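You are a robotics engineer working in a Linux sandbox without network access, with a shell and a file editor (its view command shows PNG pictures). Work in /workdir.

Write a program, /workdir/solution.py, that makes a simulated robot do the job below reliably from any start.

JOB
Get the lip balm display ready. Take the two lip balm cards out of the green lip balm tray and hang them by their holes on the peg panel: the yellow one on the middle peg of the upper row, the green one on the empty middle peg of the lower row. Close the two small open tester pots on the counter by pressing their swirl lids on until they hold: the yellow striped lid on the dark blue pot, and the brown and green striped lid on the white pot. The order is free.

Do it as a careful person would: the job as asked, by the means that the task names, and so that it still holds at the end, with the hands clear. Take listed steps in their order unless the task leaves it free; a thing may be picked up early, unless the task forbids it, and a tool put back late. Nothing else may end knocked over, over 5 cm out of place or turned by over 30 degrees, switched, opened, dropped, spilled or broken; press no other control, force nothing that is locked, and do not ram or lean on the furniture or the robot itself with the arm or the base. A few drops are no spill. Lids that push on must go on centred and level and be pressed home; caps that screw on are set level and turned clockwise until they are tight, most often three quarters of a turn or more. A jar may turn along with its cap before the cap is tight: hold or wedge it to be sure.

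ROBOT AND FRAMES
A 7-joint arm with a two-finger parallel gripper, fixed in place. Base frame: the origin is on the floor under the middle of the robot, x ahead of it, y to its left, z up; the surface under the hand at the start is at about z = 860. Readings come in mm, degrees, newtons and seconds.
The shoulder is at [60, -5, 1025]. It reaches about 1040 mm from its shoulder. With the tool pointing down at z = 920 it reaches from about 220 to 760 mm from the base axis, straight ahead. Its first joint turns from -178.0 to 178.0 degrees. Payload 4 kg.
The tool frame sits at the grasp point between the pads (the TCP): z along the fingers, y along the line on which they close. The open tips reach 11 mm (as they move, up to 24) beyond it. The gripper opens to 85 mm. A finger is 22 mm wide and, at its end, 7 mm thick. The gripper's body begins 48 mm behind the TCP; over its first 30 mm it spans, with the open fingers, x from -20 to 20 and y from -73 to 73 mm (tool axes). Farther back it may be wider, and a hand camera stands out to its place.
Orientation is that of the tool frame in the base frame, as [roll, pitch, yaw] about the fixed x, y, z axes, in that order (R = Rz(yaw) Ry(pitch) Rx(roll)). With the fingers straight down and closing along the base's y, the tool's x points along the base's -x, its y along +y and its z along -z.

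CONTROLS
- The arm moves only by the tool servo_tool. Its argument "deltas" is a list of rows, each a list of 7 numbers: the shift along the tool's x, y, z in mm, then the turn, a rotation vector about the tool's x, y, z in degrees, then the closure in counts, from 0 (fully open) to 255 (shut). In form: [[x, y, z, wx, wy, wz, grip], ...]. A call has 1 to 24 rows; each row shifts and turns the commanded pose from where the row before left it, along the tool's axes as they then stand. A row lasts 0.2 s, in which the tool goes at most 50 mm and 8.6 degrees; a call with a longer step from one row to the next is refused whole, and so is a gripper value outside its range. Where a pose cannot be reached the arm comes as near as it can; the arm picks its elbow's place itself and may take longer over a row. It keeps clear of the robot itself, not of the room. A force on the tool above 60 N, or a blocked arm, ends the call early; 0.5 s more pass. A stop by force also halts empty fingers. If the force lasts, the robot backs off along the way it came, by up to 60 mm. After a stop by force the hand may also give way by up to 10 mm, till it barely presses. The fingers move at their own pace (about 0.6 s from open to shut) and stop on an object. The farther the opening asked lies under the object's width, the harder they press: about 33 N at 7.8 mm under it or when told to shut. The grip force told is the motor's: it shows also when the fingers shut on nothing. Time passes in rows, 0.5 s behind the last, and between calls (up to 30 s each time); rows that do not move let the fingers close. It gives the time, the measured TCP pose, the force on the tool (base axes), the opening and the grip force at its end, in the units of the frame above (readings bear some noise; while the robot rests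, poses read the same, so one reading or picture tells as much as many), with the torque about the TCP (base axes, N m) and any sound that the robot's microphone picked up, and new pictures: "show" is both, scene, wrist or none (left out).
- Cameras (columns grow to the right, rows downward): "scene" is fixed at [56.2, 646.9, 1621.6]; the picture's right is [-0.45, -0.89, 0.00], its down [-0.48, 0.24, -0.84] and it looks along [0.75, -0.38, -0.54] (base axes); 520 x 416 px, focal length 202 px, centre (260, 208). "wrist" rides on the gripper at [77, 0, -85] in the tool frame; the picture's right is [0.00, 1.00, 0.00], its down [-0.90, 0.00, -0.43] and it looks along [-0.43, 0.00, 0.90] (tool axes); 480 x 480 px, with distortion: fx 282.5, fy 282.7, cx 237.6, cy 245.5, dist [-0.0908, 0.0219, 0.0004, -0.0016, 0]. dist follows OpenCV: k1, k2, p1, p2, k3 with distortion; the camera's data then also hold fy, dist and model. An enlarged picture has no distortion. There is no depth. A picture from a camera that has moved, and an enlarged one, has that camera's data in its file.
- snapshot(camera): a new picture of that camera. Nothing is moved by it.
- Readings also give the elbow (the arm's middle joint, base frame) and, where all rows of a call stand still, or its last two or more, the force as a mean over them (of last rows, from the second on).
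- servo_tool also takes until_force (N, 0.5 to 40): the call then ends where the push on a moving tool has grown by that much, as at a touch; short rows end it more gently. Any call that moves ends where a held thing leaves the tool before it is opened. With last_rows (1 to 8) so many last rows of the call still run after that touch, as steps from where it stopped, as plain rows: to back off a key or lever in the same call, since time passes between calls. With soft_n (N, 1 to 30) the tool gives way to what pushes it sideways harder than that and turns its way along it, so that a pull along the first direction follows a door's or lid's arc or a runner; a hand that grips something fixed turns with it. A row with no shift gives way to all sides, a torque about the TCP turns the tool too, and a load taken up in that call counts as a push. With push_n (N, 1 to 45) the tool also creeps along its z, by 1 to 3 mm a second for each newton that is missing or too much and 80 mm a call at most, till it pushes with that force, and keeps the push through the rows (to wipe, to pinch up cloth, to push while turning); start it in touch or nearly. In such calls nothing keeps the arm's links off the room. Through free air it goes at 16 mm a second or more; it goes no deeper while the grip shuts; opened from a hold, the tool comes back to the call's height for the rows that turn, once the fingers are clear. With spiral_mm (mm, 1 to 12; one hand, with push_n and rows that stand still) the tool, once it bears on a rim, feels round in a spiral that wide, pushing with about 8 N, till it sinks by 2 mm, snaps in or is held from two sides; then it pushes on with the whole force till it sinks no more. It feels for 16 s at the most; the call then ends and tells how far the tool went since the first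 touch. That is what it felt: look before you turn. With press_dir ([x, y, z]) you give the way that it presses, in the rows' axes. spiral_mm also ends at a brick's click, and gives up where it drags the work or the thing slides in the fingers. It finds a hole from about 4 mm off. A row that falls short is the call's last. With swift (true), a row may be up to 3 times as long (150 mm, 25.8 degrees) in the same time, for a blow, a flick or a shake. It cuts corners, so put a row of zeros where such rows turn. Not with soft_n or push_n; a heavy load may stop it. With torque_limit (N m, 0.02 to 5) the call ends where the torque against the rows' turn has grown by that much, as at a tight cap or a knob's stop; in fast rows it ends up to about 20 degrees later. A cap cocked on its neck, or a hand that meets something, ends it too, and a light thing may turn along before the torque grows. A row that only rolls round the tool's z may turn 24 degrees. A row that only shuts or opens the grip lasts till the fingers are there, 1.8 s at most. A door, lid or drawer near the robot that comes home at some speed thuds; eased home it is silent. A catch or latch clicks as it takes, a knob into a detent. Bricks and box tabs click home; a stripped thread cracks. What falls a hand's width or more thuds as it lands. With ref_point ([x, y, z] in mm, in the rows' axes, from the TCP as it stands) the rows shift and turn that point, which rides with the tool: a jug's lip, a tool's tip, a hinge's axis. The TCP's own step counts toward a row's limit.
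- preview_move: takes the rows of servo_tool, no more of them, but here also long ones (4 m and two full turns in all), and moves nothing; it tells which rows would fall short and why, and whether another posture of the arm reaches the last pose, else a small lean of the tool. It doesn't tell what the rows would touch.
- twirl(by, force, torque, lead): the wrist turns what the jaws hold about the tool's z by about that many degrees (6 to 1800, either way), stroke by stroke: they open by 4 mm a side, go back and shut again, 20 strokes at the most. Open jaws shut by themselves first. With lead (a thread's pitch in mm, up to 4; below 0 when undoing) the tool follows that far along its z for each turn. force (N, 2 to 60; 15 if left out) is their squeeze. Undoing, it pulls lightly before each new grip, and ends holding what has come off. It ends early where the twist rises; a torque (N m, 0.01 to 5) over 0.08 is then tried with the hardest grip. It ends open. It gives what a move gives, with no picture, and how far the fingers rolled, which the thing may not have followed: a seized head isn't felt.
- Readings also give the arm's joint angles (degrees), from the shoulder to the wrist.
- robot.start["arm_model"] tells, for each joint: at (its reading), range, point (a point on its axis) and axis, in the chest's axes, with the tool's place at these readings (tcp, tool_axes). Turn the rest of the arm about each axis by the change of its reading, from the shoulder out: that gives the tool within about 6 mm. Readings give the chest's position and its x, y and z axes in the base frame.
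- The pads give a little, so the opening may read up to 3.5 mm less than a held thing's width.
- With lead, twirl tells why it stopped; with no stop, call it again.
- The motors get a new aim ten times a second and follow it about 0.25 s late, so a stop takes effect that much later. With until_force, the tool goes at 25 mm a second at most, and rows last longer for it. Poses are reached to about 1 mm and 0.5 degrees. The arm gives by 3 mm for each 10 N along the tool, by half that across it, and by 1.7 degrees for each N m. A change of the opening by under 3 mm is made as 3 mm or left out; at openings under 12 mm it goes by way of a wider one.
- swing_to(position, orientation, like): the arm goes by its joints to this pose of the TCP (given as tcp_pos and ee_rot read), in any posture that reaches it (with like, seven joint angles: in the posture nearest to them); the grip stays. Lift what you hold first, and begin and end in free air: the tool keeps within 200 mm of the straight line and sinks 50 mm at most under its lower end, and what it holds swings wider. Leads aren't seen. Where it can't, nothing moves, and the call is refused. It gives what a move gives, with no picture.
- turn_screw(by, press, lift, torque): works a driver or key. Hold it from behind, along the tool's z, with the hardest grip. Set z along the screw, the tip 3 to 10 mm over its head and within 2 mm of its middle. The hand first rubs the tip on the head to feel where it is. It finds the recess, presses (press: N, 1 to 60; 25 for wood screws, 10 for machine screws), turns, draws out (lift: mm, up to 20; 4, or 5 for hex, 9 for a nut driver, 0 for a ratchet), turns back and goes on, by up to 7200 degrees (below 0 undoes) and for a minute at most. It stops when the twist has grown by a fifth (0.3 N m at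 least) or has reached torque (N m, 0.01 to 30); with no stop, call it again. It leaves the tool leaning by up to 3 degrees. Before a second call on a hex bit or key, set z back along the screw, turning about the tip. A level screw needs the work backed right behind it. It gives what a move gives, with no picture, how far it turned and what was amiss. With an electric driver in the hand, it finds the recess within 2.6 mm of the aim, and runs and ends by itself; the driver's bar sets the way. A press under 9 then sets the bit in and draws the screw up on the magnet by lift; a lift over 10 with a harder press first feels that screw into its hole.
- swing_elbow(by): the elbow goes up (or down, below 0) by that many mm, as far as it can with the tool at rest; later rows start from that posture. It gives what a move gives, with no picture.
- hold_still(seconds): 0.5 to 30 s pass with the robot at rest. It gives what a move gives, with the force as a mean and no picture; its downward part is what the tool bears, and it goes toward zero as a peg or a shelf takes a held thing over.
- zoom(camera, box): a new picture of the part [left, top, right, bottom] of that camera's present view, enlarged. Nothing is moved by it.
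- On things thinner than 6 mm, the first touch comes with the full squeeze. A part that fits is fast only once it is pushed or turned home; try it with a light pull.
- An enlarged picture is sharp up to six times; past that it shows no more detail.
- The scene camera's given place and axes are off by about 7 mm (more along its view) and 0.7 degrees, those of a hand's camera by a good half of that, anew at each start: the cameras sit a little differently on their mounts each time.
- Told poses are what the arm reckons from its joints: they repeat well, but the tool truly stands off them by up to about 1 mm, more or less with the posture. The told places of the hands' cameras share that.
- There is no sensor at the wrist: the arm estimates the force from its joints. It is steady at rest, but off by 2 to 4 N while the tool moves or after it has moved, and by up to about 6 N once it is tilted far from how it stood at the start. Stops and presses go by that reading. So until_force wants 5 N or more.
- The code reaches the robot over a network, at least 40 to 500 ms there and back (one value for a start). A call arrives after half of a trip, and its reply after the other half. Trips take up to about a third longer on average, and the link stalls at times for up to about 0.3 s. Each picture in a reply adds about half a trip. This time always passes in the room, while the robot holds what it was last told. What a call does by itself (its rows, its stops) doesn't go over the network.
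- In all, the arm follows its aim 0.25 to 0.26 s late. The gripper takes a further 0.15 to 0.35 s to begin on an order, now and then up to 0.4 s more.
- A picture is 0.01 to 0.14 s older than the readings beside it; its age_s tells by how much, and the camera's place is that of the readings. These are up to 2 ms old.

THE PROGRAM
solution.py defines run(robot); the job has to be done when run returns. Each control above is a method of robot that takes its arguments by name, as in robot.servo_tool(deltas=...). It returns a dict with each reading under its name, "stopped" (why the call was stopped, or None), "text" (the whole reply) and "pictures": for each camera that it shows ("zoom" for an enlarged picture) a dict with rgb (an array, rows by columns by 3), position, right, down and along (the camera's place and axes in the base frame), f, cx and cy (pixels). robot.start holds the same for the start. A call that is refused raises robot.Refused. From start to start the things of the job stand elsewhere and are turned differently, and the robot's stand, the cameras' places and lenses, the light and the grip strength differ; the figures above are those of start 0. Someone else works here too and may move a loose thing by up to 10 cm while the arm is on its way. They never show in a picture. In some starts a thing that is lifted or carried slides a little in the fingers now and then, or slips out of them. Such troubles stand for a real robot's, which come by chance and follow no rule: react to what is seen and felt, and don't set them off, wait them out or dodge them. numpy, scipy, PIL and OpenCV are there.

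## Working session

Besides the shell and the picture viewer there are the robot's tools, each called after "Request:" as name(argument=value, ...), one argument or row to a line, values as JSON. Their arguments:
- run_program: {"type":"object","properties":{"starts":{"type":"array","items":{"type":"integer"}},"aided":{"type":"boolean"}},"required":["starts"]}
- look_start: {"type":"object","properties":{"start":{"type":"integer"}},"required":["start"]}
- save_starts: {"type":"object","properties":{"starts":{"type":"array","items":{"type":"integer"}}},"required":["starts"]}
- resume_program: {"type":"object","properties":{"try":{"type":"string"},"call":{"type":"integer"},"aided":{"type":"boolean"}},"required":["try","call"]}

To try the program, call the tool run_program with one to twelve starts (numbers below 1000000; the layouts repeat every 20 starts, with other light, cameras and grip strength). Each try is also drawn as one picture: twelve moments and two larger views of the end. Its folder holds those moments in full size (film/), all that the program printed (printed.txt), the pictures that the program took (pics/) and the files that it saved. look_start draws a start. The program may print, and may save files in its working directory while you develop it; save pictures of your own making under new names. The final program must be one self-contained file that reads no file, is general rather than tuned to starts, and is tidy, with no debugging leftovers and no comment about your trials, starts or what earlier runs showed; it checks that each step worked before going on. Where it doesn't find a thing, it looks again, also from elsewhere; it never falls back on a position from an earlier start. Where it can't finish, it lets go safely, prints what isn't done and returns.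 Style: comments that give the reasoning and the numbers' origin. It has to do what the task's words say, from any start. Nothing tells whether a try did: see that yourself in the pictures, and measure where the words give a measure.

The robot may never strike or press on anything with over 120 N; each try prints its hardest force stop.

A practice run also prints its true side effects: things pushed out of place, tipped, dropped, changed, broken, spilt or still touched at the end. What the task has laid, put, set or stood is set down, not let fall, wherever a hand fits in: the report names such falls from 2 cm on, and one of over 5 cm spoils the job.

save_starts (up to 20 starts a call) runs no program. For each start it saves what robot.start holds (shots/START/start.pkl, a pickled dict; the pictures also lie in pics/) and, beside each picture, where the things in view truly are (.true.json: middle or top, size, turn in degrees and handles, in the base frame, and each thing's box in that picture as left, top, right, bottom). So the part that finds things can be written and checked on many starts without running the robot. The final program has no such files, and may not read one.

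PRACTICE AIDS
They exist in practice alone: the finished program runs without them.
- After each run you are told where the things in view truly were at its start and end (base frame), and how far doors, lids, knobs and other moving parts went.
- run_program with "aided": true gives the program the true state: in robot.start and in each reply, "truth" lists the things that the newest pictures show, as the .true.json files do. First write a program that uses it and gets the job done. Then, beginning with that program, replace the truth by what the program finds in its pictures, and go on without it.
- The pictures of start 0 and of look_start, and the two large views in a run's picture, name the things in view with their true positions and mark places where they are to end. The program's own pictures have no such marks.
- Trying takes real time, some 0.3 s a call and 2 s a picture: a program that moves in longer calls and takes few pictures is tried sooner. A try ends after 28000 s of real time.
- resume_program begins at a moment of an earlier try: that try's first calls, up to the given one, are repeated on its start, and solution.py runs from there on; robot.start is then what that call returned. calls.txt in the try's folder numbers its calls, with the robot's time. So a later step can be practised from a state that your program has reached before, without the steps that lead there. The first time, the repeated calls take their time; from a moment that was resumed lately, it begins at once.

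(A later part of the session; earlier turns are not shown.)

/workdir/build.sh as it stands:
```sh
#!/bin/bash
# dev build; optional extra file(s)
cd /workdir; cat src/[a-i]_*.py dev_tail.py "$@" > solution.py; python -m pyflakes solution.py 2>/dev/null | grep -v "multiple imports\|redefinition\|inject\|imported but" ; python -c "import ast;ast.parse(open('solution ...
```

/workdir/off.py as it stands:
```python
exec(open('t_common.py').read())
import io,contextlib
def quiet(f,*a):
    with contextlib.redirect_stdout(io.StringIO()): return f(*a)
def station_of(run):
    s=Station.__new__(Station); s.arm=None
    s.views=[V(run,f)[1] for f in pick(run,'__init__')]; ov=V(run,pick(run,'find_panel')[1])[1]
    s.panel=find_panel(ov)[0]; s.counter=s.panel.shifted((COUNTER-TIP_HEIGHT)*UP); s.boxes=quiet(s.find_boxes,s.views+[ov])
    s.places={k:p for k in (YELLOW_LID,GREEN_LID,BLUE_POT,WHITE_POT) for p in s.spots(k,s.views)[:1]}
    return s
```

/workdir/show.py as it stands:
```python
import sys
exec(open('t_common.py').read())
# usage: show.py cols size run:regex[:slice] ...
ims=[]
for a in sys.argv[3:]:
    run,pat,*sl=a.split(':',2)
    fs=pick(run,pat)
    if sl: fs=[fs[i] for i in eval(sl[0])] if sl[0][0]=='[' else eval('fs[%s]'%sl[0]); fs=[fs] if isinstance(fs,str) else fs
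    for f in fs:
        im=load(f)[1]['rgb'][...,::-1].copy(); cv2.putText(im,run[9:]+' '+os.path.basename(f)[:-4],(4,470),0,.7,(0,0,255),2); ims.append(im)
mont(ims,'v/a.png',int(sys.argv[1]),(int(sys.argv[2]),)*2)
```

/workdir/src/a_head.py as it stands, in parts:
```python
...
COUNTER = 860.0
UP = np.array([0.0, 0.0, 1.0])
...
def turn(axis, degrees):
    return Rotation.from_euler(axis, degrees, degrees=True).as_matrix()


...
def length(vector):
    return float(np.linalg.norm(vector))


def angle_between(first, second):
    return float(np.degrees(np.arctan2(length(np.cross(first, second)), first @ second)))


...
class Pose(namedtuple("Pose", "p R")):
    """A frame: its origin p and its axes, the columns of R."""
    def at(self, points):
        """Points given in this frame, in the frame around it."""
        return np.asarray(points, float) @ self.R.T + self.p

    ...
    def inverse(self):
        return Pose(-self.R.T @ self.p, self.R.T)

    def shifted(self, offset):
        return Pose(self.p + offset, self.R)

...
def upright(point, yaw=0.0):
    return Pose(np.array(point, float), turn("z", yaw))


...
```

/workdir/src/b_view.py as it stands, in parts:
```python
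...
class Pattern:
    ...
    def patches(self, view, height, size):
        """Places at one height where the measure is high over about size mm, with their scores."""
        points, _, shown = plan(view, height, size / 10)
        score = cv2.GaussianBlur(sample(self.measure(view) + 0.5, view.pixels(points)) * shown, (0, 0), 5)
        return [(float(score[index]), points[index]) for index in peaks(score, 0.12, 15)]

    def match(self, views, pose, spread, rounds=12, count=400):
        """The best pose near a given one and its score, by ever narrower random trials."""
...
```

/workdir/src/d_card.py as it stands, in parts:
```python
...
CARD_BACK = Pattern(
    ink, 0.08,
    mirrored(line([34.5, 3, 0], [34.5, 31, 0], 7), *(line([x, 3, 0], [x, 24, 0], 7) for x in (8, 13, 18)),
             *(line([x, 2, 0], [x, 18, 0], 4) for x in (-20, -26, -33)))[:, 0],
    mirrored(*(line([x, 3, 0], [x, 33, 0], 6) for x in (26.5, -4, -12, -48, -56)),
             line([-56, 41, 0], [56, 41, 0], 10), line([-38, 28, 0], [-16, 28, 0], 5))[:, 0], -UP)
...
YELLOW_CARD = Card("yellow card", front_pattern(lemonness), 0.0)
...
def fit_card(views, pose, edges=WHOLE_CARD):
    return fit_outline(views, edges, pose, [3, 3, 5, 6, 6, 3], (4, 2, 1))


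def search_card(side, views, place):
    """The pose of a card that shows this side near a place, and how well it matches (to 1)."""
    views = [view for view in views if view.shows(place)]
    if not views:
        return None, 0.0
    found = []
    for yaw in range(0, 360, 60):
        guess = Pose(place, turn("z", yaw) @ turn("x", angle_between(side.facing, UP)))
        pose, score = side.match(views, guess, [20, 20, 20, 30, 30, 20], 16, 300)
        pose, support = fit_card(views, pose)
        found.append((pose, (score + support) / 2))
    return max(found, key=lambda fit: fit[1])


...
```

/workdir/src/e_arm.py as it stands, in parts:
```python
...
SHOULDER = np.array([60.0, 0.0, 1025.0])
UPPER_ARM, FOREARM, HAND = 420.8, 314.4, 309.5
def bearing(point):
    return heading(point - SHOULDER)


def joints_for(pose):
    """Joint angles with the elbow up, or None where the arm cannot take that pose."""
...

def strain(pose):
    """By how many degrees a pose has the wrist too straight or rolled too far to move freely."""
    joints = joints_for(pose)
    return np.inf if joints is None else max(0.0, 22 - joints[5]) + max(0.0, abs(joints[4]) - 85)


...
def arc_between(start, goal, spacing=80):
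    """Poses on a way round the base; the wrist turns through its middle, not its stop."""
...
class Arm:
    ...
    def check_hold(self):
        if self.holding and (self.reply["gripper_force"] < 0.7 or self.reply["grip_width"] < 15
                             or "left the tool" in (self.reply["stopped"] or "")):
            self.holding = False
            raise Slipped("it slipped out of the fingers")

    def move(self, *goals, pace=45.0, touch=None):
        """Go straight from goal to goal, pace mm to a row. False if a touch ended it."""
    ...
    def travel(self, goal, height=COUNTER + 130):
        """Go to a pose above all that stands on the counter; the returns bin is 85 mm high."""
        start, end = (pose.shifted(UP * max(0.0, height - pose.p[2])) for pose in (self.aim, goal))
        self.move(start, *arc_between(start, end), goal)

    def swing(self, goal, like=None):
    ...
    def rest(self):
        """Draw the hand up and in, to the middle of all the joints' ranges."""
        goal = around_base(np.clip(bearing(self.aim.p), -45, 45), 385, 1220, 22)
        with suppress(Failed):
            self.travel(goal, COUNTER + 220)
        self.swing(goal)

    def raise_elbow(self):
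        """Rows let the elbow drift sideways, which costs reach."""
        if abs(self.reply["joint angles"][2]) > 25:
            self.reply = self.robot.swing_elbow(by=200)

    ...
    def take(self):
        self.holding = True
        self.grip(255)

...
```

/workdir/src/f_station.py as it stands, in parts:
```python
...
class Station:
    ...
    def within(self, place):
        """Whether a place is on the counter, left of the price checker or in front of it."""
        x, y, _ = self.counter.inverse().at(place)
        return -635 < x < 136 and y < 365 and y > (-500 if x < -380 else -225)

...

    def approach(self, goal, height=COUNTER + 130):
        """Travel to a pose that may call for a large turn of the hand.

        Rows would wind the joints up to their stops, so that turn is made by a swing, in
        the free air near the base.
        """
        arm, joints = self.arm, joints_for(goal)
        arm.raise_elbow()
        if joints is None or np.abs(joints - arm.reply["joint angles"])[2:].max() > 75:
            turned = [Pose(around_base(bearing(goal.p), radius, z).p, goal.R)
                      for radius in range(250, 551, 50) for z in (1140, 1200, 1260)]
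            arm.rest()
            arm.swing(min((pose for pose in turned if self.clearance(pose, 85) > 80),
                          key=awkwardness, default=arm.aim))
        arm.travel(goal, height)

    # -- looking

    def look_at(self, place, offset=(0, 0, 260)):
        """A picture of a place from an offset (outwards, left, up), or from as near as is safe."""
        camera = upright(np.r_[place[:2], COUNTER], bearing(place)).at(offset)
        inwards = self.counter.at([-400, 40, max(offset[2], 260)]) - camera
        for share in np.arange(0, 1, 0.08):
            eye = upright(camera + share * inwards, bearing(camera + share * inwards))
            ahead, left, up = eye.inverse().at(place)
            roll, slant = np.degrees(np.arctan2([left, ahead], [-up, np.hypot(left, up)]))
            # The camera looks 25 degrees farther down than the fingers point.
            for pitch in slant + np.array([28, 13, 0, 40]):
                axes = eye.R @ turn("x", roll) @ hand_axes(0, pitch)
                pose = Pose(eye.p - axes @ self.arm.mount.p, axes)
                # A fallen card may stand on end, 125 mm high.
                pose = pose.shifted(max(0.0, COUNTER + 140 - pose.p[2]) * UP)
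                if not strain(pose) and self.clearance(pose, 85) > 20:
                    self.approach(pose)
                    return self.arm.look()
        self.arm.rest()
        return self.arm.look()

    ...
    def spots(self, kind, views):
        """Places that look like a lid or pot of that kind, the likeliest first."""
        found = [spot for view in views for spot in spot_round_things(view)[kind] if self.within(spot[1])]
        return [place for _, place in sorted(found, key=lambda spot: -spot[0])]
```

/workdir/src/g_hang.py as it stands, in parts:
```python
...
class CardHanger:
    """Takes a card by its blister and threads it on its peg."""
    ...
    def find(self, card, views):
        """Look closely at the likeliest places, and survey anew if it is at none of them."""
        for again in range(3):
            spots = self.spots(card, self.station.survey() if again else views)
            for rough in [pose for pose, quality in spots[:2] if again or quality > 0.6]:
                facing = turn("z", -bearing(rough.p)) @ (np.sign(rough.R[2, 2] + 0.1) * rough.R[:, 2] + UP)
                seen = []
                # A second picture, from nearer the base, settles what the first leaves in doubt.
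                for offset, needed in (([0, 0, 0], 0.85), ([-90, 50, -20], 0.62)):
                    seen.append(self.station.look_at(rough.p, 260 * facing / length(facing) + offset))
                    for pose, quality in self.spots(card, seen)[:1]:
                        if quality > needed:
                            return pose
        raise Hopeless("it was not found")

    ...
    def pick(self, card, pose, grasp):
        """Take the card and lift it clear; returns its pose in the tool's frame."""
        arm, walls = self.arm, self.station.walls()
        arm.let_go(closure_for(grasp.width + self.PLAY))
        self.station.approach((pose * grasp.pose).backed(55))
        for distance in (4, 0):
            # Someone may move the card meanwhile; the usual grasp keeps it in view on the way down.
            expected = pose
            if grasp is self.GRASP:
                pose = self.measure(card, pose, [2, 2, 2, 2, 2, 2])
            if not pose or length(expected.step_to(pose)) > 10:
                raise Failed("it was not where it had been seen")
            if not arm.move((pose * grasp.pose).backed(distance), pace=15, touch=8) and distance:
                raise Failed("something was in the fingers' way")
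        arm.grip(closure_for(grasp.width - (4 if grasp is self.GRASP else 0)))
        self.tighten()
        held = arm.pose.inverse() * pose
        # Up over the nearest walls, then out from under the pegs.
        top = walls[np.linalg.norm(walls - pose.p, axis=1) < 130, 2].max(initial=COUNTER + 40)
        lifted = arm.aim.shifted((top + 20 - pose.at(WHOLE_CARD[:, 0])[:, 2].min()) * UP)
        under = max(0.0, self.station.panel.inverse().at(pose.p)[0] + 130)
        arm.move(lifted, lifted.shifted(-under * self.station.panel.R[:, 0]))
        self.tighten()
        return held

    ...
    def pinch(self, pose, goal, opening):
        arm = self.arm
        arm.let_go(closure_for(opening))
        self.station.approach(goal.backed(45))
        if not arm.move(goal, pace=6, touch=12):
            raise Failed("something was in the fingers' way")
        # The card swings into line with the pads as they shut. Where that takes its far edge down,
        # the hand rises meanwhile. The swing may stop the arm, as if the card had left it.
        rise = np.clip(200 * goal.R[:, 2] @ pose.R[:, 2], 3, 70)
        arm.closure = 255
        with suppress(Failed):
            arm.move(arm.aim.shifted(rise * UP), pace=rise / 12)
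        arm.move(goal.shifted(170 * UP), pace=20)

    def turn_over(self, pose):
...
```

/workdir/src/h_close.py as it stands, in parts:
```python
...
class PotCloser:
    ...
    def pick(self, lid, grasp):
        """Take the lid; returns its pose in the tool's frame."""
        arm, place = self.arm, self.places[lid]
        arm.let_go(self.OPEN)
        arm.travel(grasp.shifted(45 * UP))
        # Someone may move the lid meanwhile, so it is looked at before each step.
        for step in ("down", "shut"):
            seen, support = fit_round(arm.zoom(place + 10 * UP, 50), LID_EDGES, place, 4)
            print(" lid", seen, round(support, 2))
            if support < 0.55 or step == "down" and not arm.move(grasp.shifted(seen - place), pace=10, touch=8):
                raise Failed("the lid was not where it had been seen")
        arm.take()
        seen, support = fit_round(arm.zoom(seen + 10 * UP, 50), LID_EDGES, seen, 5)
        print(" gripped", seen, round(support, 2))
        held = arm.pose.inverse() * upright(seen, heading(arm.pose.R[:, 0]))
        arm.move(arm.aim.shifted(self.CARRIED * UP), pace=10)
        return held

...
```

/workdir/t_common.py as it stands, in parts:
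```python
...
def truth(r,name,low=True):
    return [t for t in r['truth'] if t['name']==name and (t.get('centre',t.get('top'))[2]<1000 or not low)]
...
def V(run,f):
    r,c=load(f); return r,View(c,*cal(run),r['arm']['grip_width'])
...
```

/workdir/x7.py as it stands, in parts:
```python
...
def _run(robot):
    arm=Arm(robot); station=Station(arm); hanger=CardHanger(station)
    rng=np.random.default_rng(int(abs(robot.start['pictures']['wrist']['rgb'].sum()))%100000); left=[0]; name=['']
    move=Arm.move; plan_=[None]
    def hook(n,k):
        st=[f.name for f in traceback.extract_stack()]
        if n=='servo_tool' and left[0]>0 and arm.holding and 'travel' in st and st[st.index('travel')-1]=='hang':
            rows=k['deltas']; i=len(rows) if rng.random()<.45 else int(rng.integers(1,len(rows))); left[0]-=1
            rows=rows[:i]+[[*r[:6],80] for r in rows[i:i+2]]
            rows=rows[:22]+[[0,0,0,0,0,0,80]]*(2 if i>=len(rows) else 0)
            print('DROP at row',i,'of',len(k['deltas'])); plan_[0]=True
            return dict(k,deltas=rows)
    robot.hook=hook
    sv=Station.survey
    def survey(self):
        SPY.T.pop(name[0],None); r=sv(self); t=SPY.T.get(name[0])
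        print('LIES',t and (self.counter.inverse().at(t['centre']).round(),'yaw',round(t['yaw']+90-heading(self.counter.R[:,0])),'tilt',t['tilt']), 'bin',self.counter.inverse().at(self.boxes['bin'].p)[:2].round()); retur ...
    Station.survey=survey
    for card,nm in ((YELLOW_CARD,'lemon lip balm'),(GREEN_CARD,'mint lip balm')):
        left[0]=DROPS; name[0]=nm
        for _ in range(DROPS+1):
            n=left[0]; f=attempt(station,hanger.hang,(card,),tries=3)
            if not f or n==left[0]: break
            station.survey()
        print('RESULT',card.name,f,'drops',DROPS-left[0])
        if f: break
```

```bash
cd /workdir && cp -r src old/src_065 && python - <<'E'
import re
def sub(f,a,b):
    s=open(f).read(); assert s.count(a)==1,(f,a,s.count(a)); open(f,'w').write(s.replace(a,b))
e='src/e_arm.py'
sub(e,'''def strain(pose):''','''def pose_for(joints):
    """The hand's pose at these joint angles, to within 2 cm."""
    pose, rolls = upright(SHOULDER), (joints[0], -joints[2], -joints[4])
    for roll, bend, size in zip(rolls, joints[1::2], (UPPER_ARM, FOREARM, HAND)):
        pose = pose * Pose(np.zeros(3), turn("z", roll) @ turn("y", bend)) * upright([0, 0, size])
    return pose * upright([0, 0, 0], 180 - joints[6])


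def raised(pose, height):
    """A pose lifted to a height: straight up if the arm can, else by the shoulder alone."""
    straight = pose.shifted(max(0.0, height - pose.p[2]) * UP)
    if height <= pose.p[2] or joints_for(straight) is not None:
        return straight
    before, after = np.degrees(np.arcsin(([pose.p[2], height] - SHOULDER[2]) / length(pose.p - SHOULDER)))
    pivot = upright(SHOULDER, bearing(pose.p))
    return pivot * Pose(np.zeros(3), turn("y", before - after)) * pivot.inverse() * pose


def strain(pose):''')
sub(e,'''        if self.holding and (self.reply["gripper_force"] < 0.7 or self.reply["grip_width"] < 15
''','''        # Shut on nothing the fingers read 0 mm, on the bare card 0.7.
        if self.holding and (self.reply["gripper_force"] < 0.7 or self.reply["grip_width"] < 0.3
''')
sub(e,'''        start, end = (pose.shifted(UP * max(0.0, height - pose.p[2])) for pose in (self.aim, goal))
        self.move(start, *arc_between(start, end), goal)
''','''        start = raised(self.aim, height)
        self.move(start, *arc_between(start, raised(goal, height)), goal)

    def glide(self, goal, height):
        """Go at that height or more, on the way that turns all joints evenly, so none meets its stop."""
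        first, last = self.reply["joint angles"], joints_for(goal)
        mixes = np.linspace(first, last, 2 + int(np.abs(last - first).max() / 15))
        self.move(*(raised(pose_for(mix), height) for mix in mixes[1:-1]), goal)

    def approach(self, goal, height=COUNTER + 130):
        """Travel to a pose; a large turn of the hand is made by way of the free air near the base."""
        self.raise_elbow()
        joints = joints_for(raised(goal, height))
        if joints is not None and np.abs(joints - self.reply["joint angles"])[2:].max() > 75:
            self.rest()
            self.glide(raised(goal, height), height)
            self.raise_elbow()
        self.travel(goal, height)
''')
sub(e,'''        with suppress(Failed):
            self.travel(goal, COUNTER + 220)
''','''        with suppress(Failed):
            self.move(raised(self.aim, COUNTER + 220))
            self.glide(goal, COUNTER + 220)
''')
f='src/f_station.py'
s=open(f).read(); i=s.index('    def approach('); j=s.index('    # -- looking'); s=s[:i]+s[j:]; s=s.replace('self.approach(pose)','self.arm.approach(pose)'); open(f,'w').write(s)
g='src/g_hang.py'
s=open(g).read(); s=s.replace('self.station.approach','arm.approach').replace('station.approach','arm.approach'); open(g,'w').write(s)
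sub(g,'''        arm.move(goal.shifted(170 * UP), pace=20)
''','''        arm.take()
        arm.move(raised(goal, goal.p[2] + 170), pace=20)
''')
E
grep -n "approach" src/*.py; grep -B3 -A2 "green card: the arm did not get through (stopped" runs/065_start221/log.txt | cut -c1-220; sed -n '/^  108 /,/^  121 /p' runs/065_start222/log.txt | cut -c1-160; python show.py 4 400 065_start222:look_at:[-13,-12,-11,-10,-9,-8,-7,-6]
```

```text
src/e_arm.py:177:    def approach(self, goal, height=COUNTER + 130):
src/f_station.py:125:                    self.arm.approach(pose)
src/g_hang.py:163:        arm.approach((pose * grasp.pose).backed(55))
src/g_hang.py:202:                arm.approach((spot * held.inverse()).shifted(20 * UP), COUNTER + 160)
src/g_hang.py:235:        arm.approach(goal.backed(45))
src/g_hang.py:262:        arm.approach(goal.shifted(40 * UP), COUNTER + 220)
  357 pinch servo t825.9 p[606.2, 374.9, 917.0] r[135.0, 0.0, 66.6] F[0.7, -0.8, -0.1] w39.6 g0.1 q[61, 48, 14, 75, 42, 53, -11]   
  358 pinch servo t829.4 p[605.9, 374.2, 986.9] r[135.0, 0.0, 66.6] F[3.6, -0.3, -2.3] w0.9 g17.7 q[60, 43, 13, 71, 41, 60, -4]   
  359 pinch servo t830.8 p[606.3, 373.5, 1038.8] r[135.1, -0.1, 66.6] F[1.5, 1.3, -0.2] w0.0 g20.0 q[59, 40, 12, 66, 39, 66, 2] stopped in row 4: the held thing left the tool; the commanded pose is   
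green card: the arm did not get through (stopped in row 4: the held thing left the tool; the commanded pose is now the measured one)
  360 withdraw servo t832.4 p[606.3, 373.4, 1038.7] r[135.0, 0.0, 66.6] F[2.9, 1.3, 0.3] w51.9 g0.1 q[59, 41, 12, 66, 39, 66, 2]   
  361 withdraw servo t834.1 p[567.5, 390.7, 1081.4] r[135.0, 0.0, 66.6] F[3.0, 0.2, -0.3] w51.9 g0.0 q[63, 38, 11, 63, 39, 73, 3]   
  108 look_at snapshot
  109 raise_elbow swing t256.8 p[547.5, -404.7, 1089.9] r[-179.9, -28.3, -39.9] F[-2.6, -0.1, 0.6] w85.3 g0.1 q[-23, 26, 27, 74, -17, 55, 12]   
  110 approach servo t259.3 p[714.2, -243.9, 1089.7] r[179.7, -27.8, -20.5] F[-1.7, -1.1, 1.8] w85.3 g0.0 q[-11, 35, 21, 57, -15, 62, 8]   
  111 look_at snapshot
  112 approach servo t262.7 p[438.6, 9.4, 1088.9] r[-179.9, -27.9, 1.1] F[-0.7, -1.2, 2.1] w85.3 g0.1 q[14, -10, 11, 114, 4, 48, -4]   
  113 look_at snapshot
  114 approach servo t266.1 p[207.6, -206.0, 1089.6] r[-179.8, -27.8, -54.6] F[-1.3, 2.1, 1.4] w85.3 g0.2 q[-16, -32, 15, 125, 21, 62, -29]   
  115 look_at snapshot
 walls [ 558.  -233.6  860. ] -45.83201901159347 0.592274678111588
 walls [ 601.9 -519.8  860. ] -43.2913509997111 0.4306569343065693
 walls [ 601.9 -519.8  860. ] -43.2913509997111 0.4306569343065693
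LIES (array([-151.,  -50.,   49.]), 'yaw', 0, 'tilt', 116) bin [  -9. -102.]
 spot [ 777.3 -487.2  926.1] [0.7 0.7 0. ] [-0.5  0.5 -0.7] 0.51
 spot [ 780.5 -493.3  916.6] [0.6 0.8 0.2] [-0.5  0.5 -0.7] 0.48
  116 survey servo t276.8 p[208.0, -205.9, 1089.5] r[-179.8, -27.8, -54.5] F[-1.4, 2.1, 1.2] w85.3 g0.0 q[-16, -32, 15, 125, 21, 62, -29]   
  117 approach servo t280.4 p[581.0, -365.2, 1093.2] r[165.6, -25.9, -26.6] F[0.9, 2.1, 0.2] w85.3 g0.0 q[-12, 27, 27, 72, -1, 56, 5]   
  118 look_at snapshot
  119 raise_elbow swing t282.5 p[580.5, -365.7, 1092.8] r[165.6, -25.9, -26.6] F[-1.5, 1.0, 1.3] w85.3 g0.1 q[-24, 26, 7, 71, 12, 57, -4]   
  120 approach servo t284.8 p[732.7, -195.9, 1093.0] r[165.5, -25.8, -7.6] F[-1.7, 0.6, 1.6] w85.3 g0.1 q[-10, 36, 2, 54, 13, 64, -3]   
  121 look_at snapshot
```

View /workdir/v/a.png

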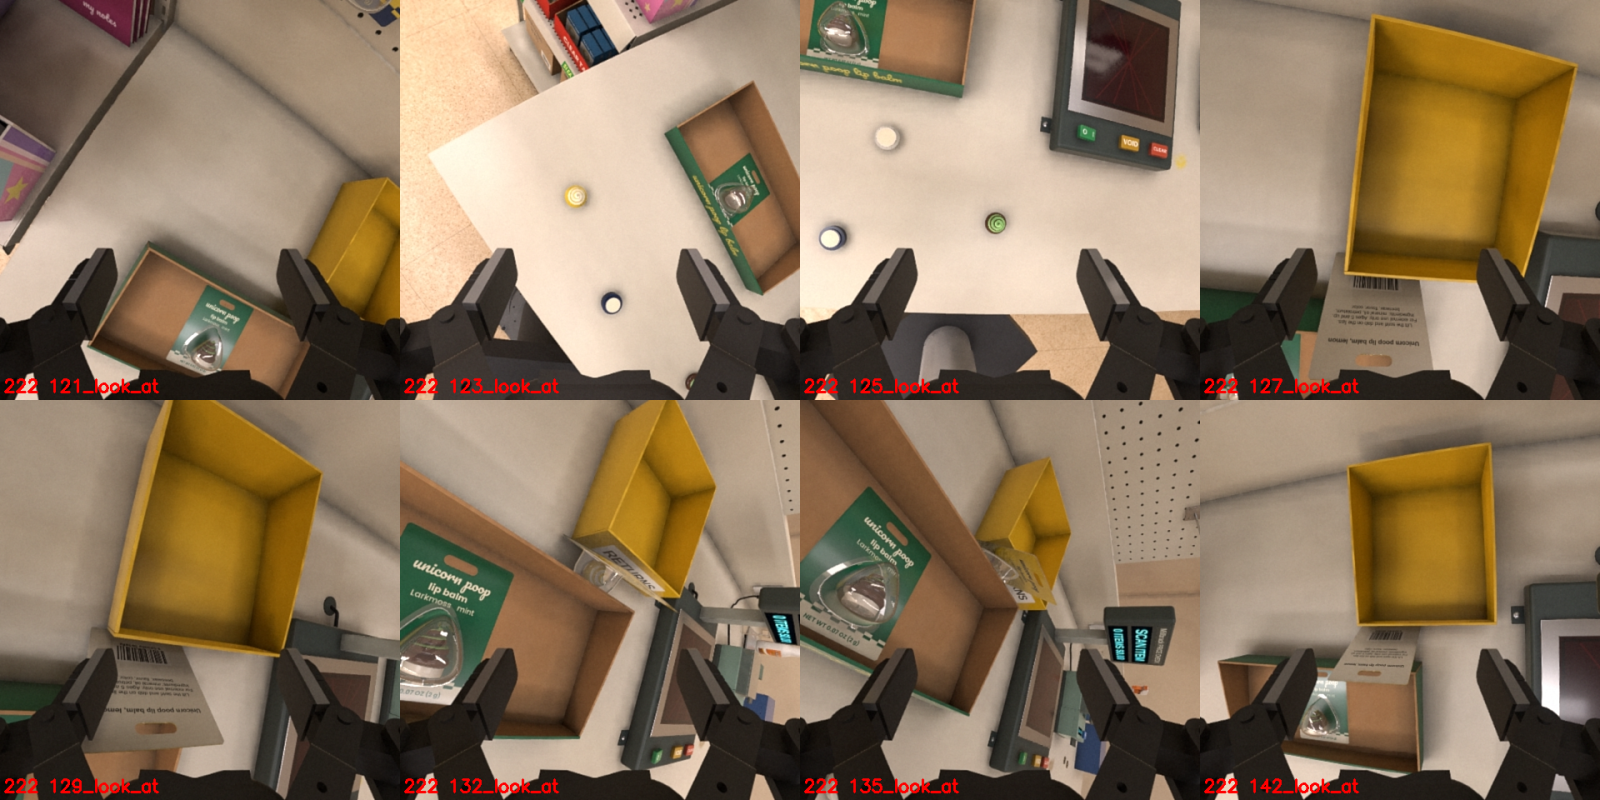

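```bash
cd /workdir && sed -n '/^  121 /,/^  143 /p' runs/065_start222/log.txt | grep "spot\|snapshot" | cut -c1-120; cat > t25.py <<'E'
exec(open('off.py').read())
run='065_start222'; st=station_of(run)
for n in ('108','127','129','142'):
    r,v=V(run,pick(run,n+'_look')[0]); t=truth(r,'lemon lip balm')
    pat=sorted(CARD_BACK.patches(v,COUNTER+25,40),key=lambda p:-p[0]); pat=[p for p in pat if st.within(p[1])]
    print(n,t and (t[0]['centre'],t[0]['tilt']),[(round(s,2),p.round()) for s,p in pat[:3]])
    for s,p in pat[:1]:
        t0=time.time() if 0 else 0
        pose,q=search_card(CARD_BACK,[v],p); print('  old',pose.p,pose.R[:,0],pose.R[:,2],round(q,2))
        for tilt in (50,):
            out=[]
            for yaw in range(0,360,45):
                g=Pose(p+20*UP,turn('z',yaw)@turn('y',-tilt)@turn('x',180))
                pose,sc=CARD_BACK.match([v],g,[20,20,20,30,30,20],16,300); pose,sup=fit_card([v],pose); out.append((sc,sup,pose))
            sc,sup,pose=max(out,key=lambda o:o[0]+o[1]); print('  new',pose.p,pose.R[:,0],pose.R[:,2],round(sc,2),round(sup,2))
E
python t25.py
```

```text
  121 look_at snapshot
  123 look_at snapshot
  125 look_at snapshot
 spot [ 609.4 -451.9  966. ] [-0.6  0.7  0.4] [ 0.4 -0.2  0.9] 0.52
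 spot [ 569.  -374.4  891.1] [-1.   0.1  0.2] [-0.1 -1.  -0.1] 0.52
  127 look_at snapshot
 spot [ 555.5 -400.6  955.3] [-0.3  0.5 -0.8] [ 0.5 -0.6 -0.6] 0.53
  129 look_at snapshot
  132 look_at snapshot
  135 look_at snapshot
  142 look_at snapshot
108 ([540.0, -378.0, 909.0], 116) [(0.33, array([ 539., -379.,  885.])), (0.21, array([ 907., -395.,  885.])), (0.2, array([ 827., -475.,  885.]))]
  old [ 522.96 -372.68  785.46] [0.72 0.7  0.01] [ 0.59 -0.6  -0.54] 0.55
  new [ 549.69 -388.29  917.36] [-0.3   0.3   0.91] [-0.64  0.64 -0.42] 0.54 0.87
127 ([540.0, -378.0, 909.0], 116) [(0.41, array([ 527., -370.,  885.]))]
  old [ 547.07 -362.81  905.37] [ 0.13 -0.61  0.78] [ 0.47 -0.66 -0.59] 0.51
  new [ 507.57 -345.54  836.29] [-0.59 -0.79  0.16] [ 0.34 -0.42 -0.84] 0.61 0.26
129 ([540.0, -378.0, 909.0], 116) [(0.38, array([ 518., -390.,  885.]))]
  old [ 494.17 -394.03  827.32] [ 0.39  0.61 -0.69] [ 0.3  -0.79 -0.53] 0.46
  new [ 530.82 -396.28  897.7 ] [-0.38  0.29  0.88] [-0.52  0.72 -0.46] 0.49 0.48
142 ([540.0, -378.0, 909.0], 116) [(0.34, array([ 551., -365.,  885.])), (0.27, array([ 947., -353.,  885.]))]
  old [ 541.08 -376.82  928.86] [-0.21  0.53 -0.82] [ 0.69 -0.51 -0.51] 0.53
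  new [ 549.34 -386.37  914.41] [-0.3   0.27  0.91] [-0.63  0.66 -0.41] 0.56 0.9
```

```bash
cd /workdir && python - <<'E'
def sub(f,a,b):
    s=open(f).read(); assert s.count(a)==1,(f,a,s.count(a)); open(f,'w').write(s.replace(a,b))
sub('src/d_card.py','''    for yaw in range(0, 360, 60):
        guess = Pose(place, turn("z", yaw) @ turn("x", angle_between(side.facing, UP)))
        pose, score = side.match(views, guess, [20, 20, 20, 30, 30, 20], 16, 300)
        pose, support = fit_card(views, pose)
        found.append((pose, (score + support) / 2))
    return max(found, key=lambda fit: fit[1])
''','''    # A card that falls from its peg lands on its foot, and may stay leaning on a box.
    for lean in (0, 50):
        for yaw in range(0, 360, 60):
            axes = turn("z", yaw) @ turn("y", -lean) @ turn("x", angle_between(side.facing, UP))
            guess = Pose(place + 0.4 * lean * UP, axes)
            pose, score = side.match(views, guess, [20, 20, 20, 30, 30, 20], 16, 300)
            pose, support = fit_card(views, pose)
            found.append((pose, (score + support) / 2))
        best = max(found, key=lambda fit: fit[1])
        if best[1] > 0.85:
            break
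    return best
''')
E
nproc; cat > t26.py <<'E'
exec(open('off.py').read())
from multiprocessing import Pool
cv2.setNumThreads(1)
def job(run):
    st=station_of(run); h=CardHanger(st); out=[]
    for f in pick(run,'look_at'):
        r,v=V(run,f)
        if v.camera.p[2]>COUNTER+300: continue
        t=truth(r,'lemon lip balm'); tg=truth(r,'mint lip balm')
        sp=quiet(h.spots,YELLOW_CARD,[v])
        if not sp: out.append((run,os.path.basename(f)[:3],0,None,t and t[0]['tilt'])); continue
        p,q=sp[0]; d=min([length(p.at([0,0,17])-np.array(x['centre'])) for x in t+tg]+[999])
        out.append((run,os.path.basename(f)[:3],round(q,2),round(d),t and t[0]['tilt']))
    return out
runs=[os.path.basename(r) for r in sorted(glob.glob('runs/06[45]_*'))]
with Pool(min(12,os.cpu_count())) as p: res=sum(p.map(job,runs),[])
pickle.dump(res,open('v/t26.pkl','wb'))
good=sorted(r[2] for r in res if r[3] is not None and r[3]<18); bad=sorted((r for r in res if r[3] is not None and r[3]>=18),key=lambda r:-r[2])
print(len(good),good[:30]); print(len(bad)); [print(b) for b in bad[:14]]
E
time OMP_NUM_THREADS=1 python t26.py
```

```text
2
129 [0.61, 0.64, 0.69, 0.71, 0.78, 0.83, 0.83, 0.84, 0.84, 0.85, 0.87, 0.88, 0.89, 0.89, 0.9, 0.9, 0.9, 0.91, 0.91, 0.91, 0.92, 0.93, 0.93, 0.93, 0.93, 0.94, 0.94, 0.94, 0.94, 0.94]
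69
('065_start229', '177', 0.73, 463, 7)
('064_start229', '119', 0.72, 444, 16)
('064_start225', '203', 0.7, 193, [])
('064_start229', '284', 0.65, 263, 160)
('064_start229', '328', 0.65, 38, 25)
('065_start229', '191', 0.65, 185, 7)
('064_start229', '330', 0.64, 351, 25)
('065_start221', '327', 0.64, 279, [])
('065_start221', '194', 0.63, 240, [])
('064_start229', '347', 0.62, 400, 25)
('065_start221', '266', 0.62, 276, [])
('065_start221', '268', 0.62, 342, [])
('064_start225', '190', 0.61, 320, [])
('064_start229', '282', 0.61, 206, 160)
real	6m44.804s
user	11m6.143s
sys	0m4.355s
```

```bash
cd /workdir && cat > t25.py <<'E'
exec(open('off.py').read())
import time
run='065_start222'; st=station_of(run); h=CardHanger(st)
for ns in (('108','111','113','115'),('118','121','123','125'),('142','144','146','148')):
    vs=[V(run,pick(run,n+'_look')[0])[1] for n in ns]; t0=time.time()
    print(ns); h.spots(YELLOW_CARD,vs); print(round(time.time()-t0,1))
E
python t25.py
```

```text
('108', '111', '113', '115')
 spot [ 778.15 -487.49  924.61] [0.69 0.72 0.03] [-0.52  0.53 -0.67] 0.51
 spot [ 777.72 -488.2   924.58] [0.69 0.73 0.04] [-0.52  0.53 -0.67] 0.51
19.4
('118', '121', '123', '125')
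 spot [ 603.27 -454.45  912.66] [-0.68  0.61 -0.41] [-0.23  0.36  0.9 ] 0.47
20.8
('142', '144', '146', '148')
 spot [ 532.13 -494.84  860.09] [-0.7  -0.71  0.07] [-0.28  0.35  0.89] 0.47
 spot [364.17  99.79 947.36] [ 0.2  -0.52  0.83] [0.19 0.85 0.49] 0.45
 spot [ 959.19 -212.42  874.83] [ 0.56  0.41 -0.72] [-0.39 -0.64 -0.66] 0.46
18.8
```

```bash
cd /workdir && python - <<'E'
def sub(f,a,b):
    s=open(f).read(); assert s.count(a)==1,(f,a,s.count(a)); open(f,'w').write(s.replace(a,b))
g='src/g_hang.py'
sub(g,'''            spots = self.spots(card, self.station.survey() if again else views)
            for rough in''','''            views = self.station.survey() if again else views
            # A card on its edge shows in few pictures, so in the end each is searched by itself.
            groups = [views] if again < 2 else [[view] for view in views]
            spots = sorted((spot for group in groups for spot in self.spots(card, group)), key=lambda fit: -fit[1])
            for rough in''')
E
sed -i 's/tries=3/tries=4/' x7.py; ./build.sh x7.py
```

```text
(no output)
```

Request:
run_program(
  starts=[222,223,228,225,220,226],
  aided=true,
)

```text
start 222: the program ran to its end; ended at 909 s after 387 calls; force stops 0; side effects: balm was dropped, not set down; balm was dropped, not set down; picture: runs/069_start222/film.png
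truly, at the start (base frame, mm): lemon lip balm middle [635.0, -158.0, 880.0], turned -134.0 degrees; upper middle peg top [727.0, -501.0, 1360.0], turned -135.0 degrees; mint lip balm middle [563.0, -231.0, 880.0], turned -134.0 degrees; lower middle peg top [711.0, -484.0, 1180.0], turned -135.0 degrees; lemon lip balm tester middle [343.0, -37.0, 866.0], turned -135.0 degrees; mint lip balm tester middle [404.0, -175.0, 866.0], turned 22.0 degrees; lemon swirl lid middle [488.0, 49.0, 873.0], turned -135.0 degrees; mint swirl lid middle [219.0, -219.0, 873.0], turned -135.0 degrees; lip balm tray middle [559.0, -234.0, 890.0], turned -135.0 degrees
truly, at the end (base frame, mm): lemon lip balm middle [700.0, -474.0, 1307.0], turned -136.0 degrees; upper middle peg top [727.0, -501.0, 1360.0], turned -135.0 degrees; mint lip balm middle [520.0, -410.0, 905.0], turned 135.0 degrees; lower middle peg top [711.0, -484.0, 1180.0], turned -135.0 degrees; lemon lip balm tester middle [343.0, -37.0, 866.0], turned -135.0 degrees; mint lip balm tester middle [427.0, -188.0, 866.0], turned 33.0 degrees; lip balm tray middle [557.0, -234.0, 890.0], turned -135.0 degrees; lemon swirl lid middle [488.0, 49.0, 873.0], turned -135.0 degrees; mint swirl lid middle [219.0, -219.0, 873.0], turned -135.0 degrees; price checker switch middle [243.0, -402.0, 899.0], turned to 12.0 degrees (shut -12.0, open 12.0); returns bin middle [602.0, -519.0, 902.0], turned -135.0 degrees; void key middle [188.0, -457.0, 898.0], slid to -0.0 (shut 0.0, open 3.0)
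truly, parts that move: price checker switch turns from -12 (shut) to 12 (open) degrees: 12 at the start, 12 to 12 on the way, 12 at the end; void key slides from 0 (shut) to 3 (open) mm: -0 at the start, -0 to -0 on the way, -0 at the end; clear key slides from 0 (shut) to 3 (open) mm: -0 at the start, -0 to -0 on the way, -0 at the end
 45.]), 'yaw', 270, 'tilt', 50) bin [  -8. -104.]
LIES (array([-143.,  -85.,   45.]), 'yaw', 270, 'tilt', 50) bin [  -8. -104.]
green card: it was not found
RESULT green card it was not found drops 2
 calls 387 t 908.7

start 223: the program ran to its end; ended at 1098 s after 479 calls; force stops 0; side effects: balm was dropped, not set down; balm was dropped, not set down; picture: runs/069_start223/film.png
truly, at the start (base frame, mm): lemon lip balm middle [648.0, 337.0, 880.0], turned -89.0 degrees; upper middle peg top [918.0, 160.0, 1360.0], turned -90.0 degrees; mint lip balm middle [648.0, 235.0, 880.0], turned -89.0 degrees; lower middle peg top [895.0, 160.0, 1180.0], turned -90.0 degrees; lemon lip balm tester middle [304.0, 339.0, 866.0], turned -153.0 degrees; mint lip balm tester middle [333.0, 162.0, 866.0], turned 135.0 degrees; price checker switch middle [506.0, -112.0, 899.0], turned to 12.0 degrees (shut -12.0, open 12.0); void key middle [506.0, -190.0, 898.0], slid to -0.0 (shut 0.0, open 3.0); clear key middle [506.0, -250.0, 898.0], slid to -0.0 (shut 0.0, open 3.0); mint swirl lid middle [360.0, 0.0, 873.0], turned -90.0 degrees; lip balm tray middle [648.0, 230.0, 890.0], turned -90.0 degrees; label printer lid middle [698.0, -450.0, 950.0], turned to -0.0 degrees (shut 0.0, open 110.0)
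truly, at the end (base frame, mm): lemon lip balm middle [870.0, 160.0, 1308.0], turned -91.0 degrees; upper middle peg top [918.0, 160.0, 1360.0], turned -90.0 degrees; mint lip balm middle [630.0, 257.0, 880.0], turned -93.0 degrees; lower middle peg top [895.0, 160.0, 1180.0], turned -90.0 degrees; lemon lip balm tester middle [304.0, 339.0, 866.0], turned -153.0 degrees; mint lip balm tester middle [333.0, 162.0, 866.0], turned 135.0 degrees; lip balm tray middle [624.0, 253.0, 890.0], turned -96.0 degrees; lemon swirl lid middle [360.0, 380.0, 873.0], turned -90.0 degrees; lemon lip balm middle [914.0, 380.0, 1127.0], turned -90.0 degrees; memo pad middle [673.0, 621.0, 926.0], turned -90.0 degrees; memo pad middle [660.0, 625.0, 926.0], turned -90.0 degrees; memo pad box middle [673.0, 638.0, 916.0], turned -90.0 degrees; mint swirl lid middle [360.0, 0.0, 873.0], turned -90.0 degrees; lemon lip balm middle [960.0, 380.0, 1127.0], turned -90.0 degrees; returns bin middle [884.0, 13.0, 902.0], turned -92.0 degrees; sealed pencil tin middle [677.0, 621.0, 1185.0], turned -96.0 degrees
truly, parts that move: price checker switch turns from -12 (shut) to 12 (open) degrees: 12 at the start, 12 to 12 on the way, 12 at the end; void key slides from 0 (shut) to 3 (open) mm: -0 at the start, -0 to -0 on the way, -0 at the end; clear key slides from 0 (shut) to 3 (open) mm: -0 at the start, -0 to -0 on the way, -0 at the end; label printer lid turns from 0 (shut) to 110 (open) degrees: -0 at the start, -0 to -0 on the way, -0 at the end; print key slides from 0 (shut) to 3 (open) mm: -0 at the start, -0 to -0 on the way, -0 at the end
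green card: it was not where it had been seen
green card: it was not where it had been seen
green card: it was not where it had been seen
RESULT green card it was not where it had been seen drops 3
 calls 479 t 1098.0

start 228: the program ran to its end; ended at 641 s after 288 calls; force stops 0; side effects: balm was dropped, not set down; balm was dropped, not set down; picture: runs/069_start228/film.png
truly, at the start (base frame, mm): lemon lip balm middle [641.0, -52.0, 880.0], turned -134.0 degrees; upper middle peg top [762.0, -465.0, 1360.0], turned -135.0 degrees; mint lip balm middle [569.0, -124.0, 880.0], turned -134.0 degrees; lower middle peg top [746.0, -449.0, 1180.0], turned -135.0 degrees; lemon lip balm tester middle [485.0, -31.0, 866.0], turned 176.0 degrees; mint lip balm tester middle [404.0, -120.0, 866.0], turned 96.0 degrees; lemon swirl lid middle [523.0, 85.0, 873.0], turned -135.0 degrees; mint swirl lid middle [255.0, -184.0, 873.0], turned -135.0 degrees; lip balm tray middle [566.0, -127.0, 890.0], turned -135.0 degrees
truly, at the end (base frame, mm): lemon lip balm middle [736.0, -439.0, 1307.0], turned -134.0 degrees; upper middle peg top [762.0, -465.0, 1360.0], turned -135.0 degrees; mint lip balm middle [577.0, -358.0, 879.0], turned 152.0 degrees; lower middle peg top [746.0, -449.0, 1180.0], turned -135.0 degrees; lemon lip balm tester middle [485.0, -31.0, 866.0], turned 176.0 degrees; mint lip balm tester middle [404.0, -120.0, 866.0], turned 96.0 degrees; returns bin middle [614.0, -390.0, 902.0], turned -118.0 degrees; lip balm tray middle [566.0, -127.0, 890.0], turned -135.0 degrees; price checker switch middle [278.0, -367.0, 899.0], turned to 12.0 degrees (shut -12.0, open 12.0); mint swirl lid middle [255.0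, -184.0, 873.0], turned -135.0 degrees; void key middle [223.0, -421.0, 898.0], slid to -0.0 (shut 0.0, open 3.0); clear key middle [181.0, -464.0, 898.0], slid to -0.0 (shut 0.0, open 3.0); mint lip balm middle [604.0, -618.0, 1307.0], turned -135.0 degrees; lemon lip balm middle [915.0, -307.0, 1127.0], turned -135.0 degrees; lemon lip balm middle [792.0, -495.0, 1307.0], turned -135.0 degrees; mint lip balm middle [636.0, -651.0, 1307.0], turned -135.0 degrees
truly, parts that move: price checker switch turns from -12 (shut) to 12 (open) degrees: 12 at the start, 12 to 12 on the way, 12 at the end; void key slides from 0 (shut) to 3 (open) mm: -0 at the start, -0 to -0 on the way, -0 at the end; clear key slides from 0 (shut) to 3 (open) mm: -0 at the start, -0 to -0 on the way, -0 at the end
(array([-140.,  -40.,   19.]), 'yaw', 286, 'tilt', 167) bin [-81. -61.]
green card: it lies face down where the hand has no room
RESULT green card it lies face down where the hand has no room drops 1
 calls 288 t 641.1

start 225: the program ran to its end; ended at 714 s after 365 calls; force stops 0; side effects: balm was dropped, not set down; balm was dropped, not set down; picture: runs/069_start225/film.png
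truly, at the start (base frame, mm): lemon lip balm middle [543.0, 387.0, 880.0], turned -89.0 degrees; upper middle peg top [868.0, 210.0, 1360.0], turned -90.0 degrees; mint lip balm middle [543.0, 285.0, 880.0], turned -89.0 degrees; lower middle peg top [845.0, 210.0, 1180.0], turned -90.0 degrees; lemon lip balm tester middle [326.0, 279.0, 866.0], turned 46.0 degrees; mint lip balm tester middle [191.0, 231.0, 866.0], turned -145.0 degrees; price checker switch middle [456.0, -62.0, 899.0], turned to 12.0 degrees (shut -12.0, open 12.0); void key middle [456.0, -140.0, 898.0], slid to -0.0 (shut 0.0, open 3.0); mint swirl lid middle [310.0, 50.0, 873.0], turned -90.0 degrees; clear key middle [456.0, -200.0, 898.0], slid to -0.0 (shut 0.0, open 3.0); lip balm tray middle [543.0, 280.0, 890.0], turned -90.0 degrees
truly, at the end (base frame, mm): lemon lip balm middle [831.0, 211.0, 1307.0], turned -89.0 degrees; upper middle peg top [868.0, 210.0, 1360.0], turned -90.0 degrees; mint lip balm middle [828.0, 210.0, 1127.0], turned -89.0 degrees; lower middle peg top [845.0, 210.0, 1180.0], turned -90.0 degrees; lemon lip balm tester middle [326.0, 279.0, 866.0], turned 46.0 degrees; mint lip balm tester middle [191.0, 231.0, 866.0], turned -145.0 degrees; lemon lip balm middle [910.0, 210.0, 1307.0], turned -90.0 degrees; lemon lip balm middle [864.0, 430.0, 1127.0], turned -90.0 degrees; returns bin middle [776.0, 106.0, 902.0], turned -90.0 degrees; lemon lip balm middle [910.0, 430.0, 1127.0], turned -90.0 degrees; mint lip balm middle [864.0, -10.0, 1307.0], turned -90.0 degrees; lemon lip balm middle [864.0, 430.0, 1307.0], turned -90.0 degrees; mint lip balm middle [910.0, -10.0, 1307.0], turned -90.0 degrees; lemon lip balm middle [910.0, 430.0, 1307.0],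 turned -90.0 degrees; lip balm tray middle [542.0, 280.0, 890.0], turned -90.0 degrees
truly, parts that move: price checker switch turns from -12 (shut) to 12 (open) degrees: 12 at the start, 12 to 12 on the way, 12 at the end; void key slides from 0 (shut) to 3 (open) mm: -0 at the start, -0 to -0 on the way, -0 at the end; clear key slides from 0 (shut) to 3 (open) mm: -0 at the start, -0 to -0 on the way, -0 at the end; label printer lid turns from 0 (shut) to 110 (open) degrees: -0 at the start, -0 to -0 on the way, -0 at the end; print key slides from 0 (shut) to 3 (open) mm: -0 at the start, -0 to -0 on the way, -0 at the end; top stock chest drawer slides from 0 (shut) to 615 (open) mm: 0 at the start, 0 to 0 on the way, 0 at the end; second stock chest drawer slides from 0 (shut) to 615 (open) mm: 0 at the start, 0 to 0 on the way, 0 at the end; left counter cupboard door turns from 0 (shut) to 108 (open) degrees: 0 at the start, 0 to 0 on the way, 0 at the end
DROP at row 24 of 24
green card: it slipped out of the fingers
LIES (array([-147.,  -11.,   61.]), 'yaw', -16, 'tilt', 56) bin [ -29. -100.]
RESULT green card None drops 3
 calls 365 t 713.7

start 220: the program ran to its end; ended at 882 s after 403 calls; force stops 0; side effects: balm was dropped, not set down; balm was dropped, not set down; picture: runs/069_start220/film.png
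truly, at the start (base frame, mm): lemon lip balm middle [490.0, 385.0, 880.0], turned -89.0 degrees; upper middle peg top [868.0, 160.0, 1360.0], turned -90.0 degrees; mint lip balm middle [490.0, 283.0, 880.0], turned -89.0 degrees; lower middle peg top [845.0, 160.0, 1180.0], turned -90.0 degrees; lemon lip balm tester middle [348.0, 312.0, 866.0], turned -24.0 degrees; mint lip balm tester middle [265.0, 88.0, 866.0], turned -31.0 degrees; price checker switch middle [456.0, -112.0, 899.0], turned to 12.0 degrees (shut -12.0, open 12.0); void key middle [456.0, -190.0, 898.0], slid to -0.0 (shut 0.0, open 3.0); clear key middle [456.0, -250.0, 898.0], slid to -0.0 (shut 0.0, open 3.0); mint swirl lid middle [310.0, 0.0, 873.0], turned -90.0 degrees; returns bin middle [720.0, 108.0, 902.0], turned -90.0 degrees; mint lip balm middle [864.0, -60.0, 1307.0], turned -90.0 degrees; label printer lid middle [648.0, -450.0, 950.0], turned to -0.0 degrees (shut 0.0, open 110.0); lip balm tray middle [490.0, 278.0, 890.0], turned -90.0 degrees
truly, at the end (base frame, mm): lemon lip balm middle [831.0, 160.0, 1307.0], turned -90.0 degrees; upper middle peg top [868.0, 160.0, 1360.0], turned -90.0 degrees; mint lip balm middle [680.0, 86.0, 879.0], turned 78.0 degrees; lower middle peg top [845.0, 160.0, 1180.0], turned -90.0 degrees; lemon lip balm tester middle [348.0, 312.0, 866.0], turned -24.0 degrees; mint lip balm tester middle [265.0, 88.0, 866.0], turned -30.0 degrees; returns bin middle [695.0, 97.0, 902.0], turned -68.0 degrees; lip balm tray middle [488.0, 277.0, 890.0], turned -89.0 degrees; mint lip balm middle [864.0, -60.0, 1307.0], turned -90.0 degrees; lemon lip balm middle [910.0, 160.0, 1307.0], turned -90.0 degrees; lemon lip balm middle [864.0,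 380.0, 1127.0], turned -90.0 degrees; void key middle [456.0, -190.0, 898.0], slid to -0.0 (shut 0.0, open 3.0); mint swirl lid middle [310.0, 0.0, 873.0], turned -90.0 degrees; mint lip balm middle [910.0, -60.0, 1307.0], turned -90.0 degrees; lemon lip balm middle [910.0, 380.0, 1127.0], turned -90.0 degrees; lemon lip balm middle [864.0, 380.0, 1307.0], turned -90.0 degrees
truly, parts that move: price checker switch turns from -12 (shut) to 12 (open) degrees: 12 at the start, 12 to 12 on the way, 12 at the end; void key slides from 0 (shut) to 3 (open) mm: -0 at the start, -0 to -0 on the way, -0 at the end; clear key slides from 0 (shut) to 3 (open) mm: -0 at the start, -0 to -0 on the way, -0 at the end; label printer lid turns from 0 (shut) to 110 (open) degrees: -0 at the start, -0 to -0 on the way, -0 at the end; print key slides from 0 (shut) to 3 (open) mm: -0 at the start, -0 to -0 on the way, -0 at the end
(array([-119.,  -77.,   19.]), 'yaw', 169, 'tilt', 167) bin [-78. -54.]
green card: it lies face down where the hand has no room
RESULT green card it lies face down where the hand has no room drops 3
 calls 403 t 881.8

start 226: the program ran to its end; ended at 317 s after 143 calls; force stops 0; side effects: balm was dropped, not set down; picture: runs/069_start226/film.png
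truly, at the start (base frame, mm): lemon lip balm middle [504.0, 337.0, 880.0], turned -89.0 degrees; upper middle peg top [918.0, 160.0, 1360.0], turned -90.0 degrees; mint lip balm middle [504.0, 235.0, 880.0], turned -89.0 degrees; lower middle peg top [895.0, 160.0, 1180.0], turned -90.0 degrees; lemon lip balm tester middle [239.0, 363.0, 866.0], turned 146.0 degrees; mint lip balm tester middle [395.0, 139.0, 866.0], turned 71.0 degrees; mint swirl lid middle [360.0, 0.0, 873.0], turned -90.0 degrees; price checker switch middle [506.0, -112.0, 899.0], turned to 12.0 degrees (shut -12.0, open 12.0); void key middle [506.0, -190.0, 898.0], slid to -0.0 (shut 0.0, open 3.0); clear key middle [506.0, -250.0, 898.0], slid to -0.0 (shut 0.0, open 3.0); lip balm tray middle [504.0, 230.0, 890.0], turned -90.0 degrees
truly, at the end (base frame, mm): lemon lip balm middle [767.0, 57.0, 880.0], turned -89.0 degrees; upper middle peg top [918.0, 160.0, 1360.0], turned -90.0 degrees; mint lip balm middle [504.0, 235.0, 880.0], turned -89.0 degrees; lower middle peg top [895.0, 160.0, 1180.0], turned -90.0 degrees; lemon lip balm tester middle [239.0, 363.0, 866.0], turned 146.0 degrees; mint lip balm tester middle [395.0, 139.0, 866.0], turned 71.0 degrees; returns bin middle [734.0, 60.0, 902.0], turned -90.0 degrees; lip balm tray middle [504.0, 230.0, 890.0], turned -90.0 degrees; price checker switch middle [506.0, -112.0, 899.0], turned to 12.0 degrees (shut -12.0, open 12.0); mint swirl lid middle [360.0, 0.0, 873.0], turned -90.0 degrees; mint lip balm middle [914.0, -60.0, 1307.0], turned -90.0 degrees; lemon lip balm middle [960.0, 160.0, 1307.0], turned -90.0 degrees; lemon lip balm middle [914.0, 380.0, 1127.0], turned -90.0 degrees; lemon swirl lid middle [360.0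, 380.0, 873.0], turned -90.0 degrees; mint lip balm middle [960.0, -60.0, 1307.0], turned -90.0 degrees
truly, parts that move: price checker switch turns from -12 (shut) to 12 (open) degrees: 12 at the start, 12 to 12 on the way, 12 at the end; void key slides from 0 (shut) to 3 (open) mm: -0 at the start, -0 to -0 on the way, -0 at the end; clear key slides from 0 (shut) to 3 (open) mm: -0 at the start, -0 to -0 on the way, -0 at the end; print key slides from 0 (shut) to 3 (open) mm: -0 at the start, -0 to -0 on the way, -0 at the end; second stock chest drawer slides from 0 (shut) to 615 (open) mm: 0 at the start, 0 to 0 on the way, 0 at the end
nd has no room
LIES (array([ -80., -119.,   20.]), 'yaw', 3, 'tilt', 0) bin [-116. -117.]
yellow card: it lies where the hand has no room
RESULT yellow card it lies where the hand has no room drops 3
 calls 143 t 316.5
```

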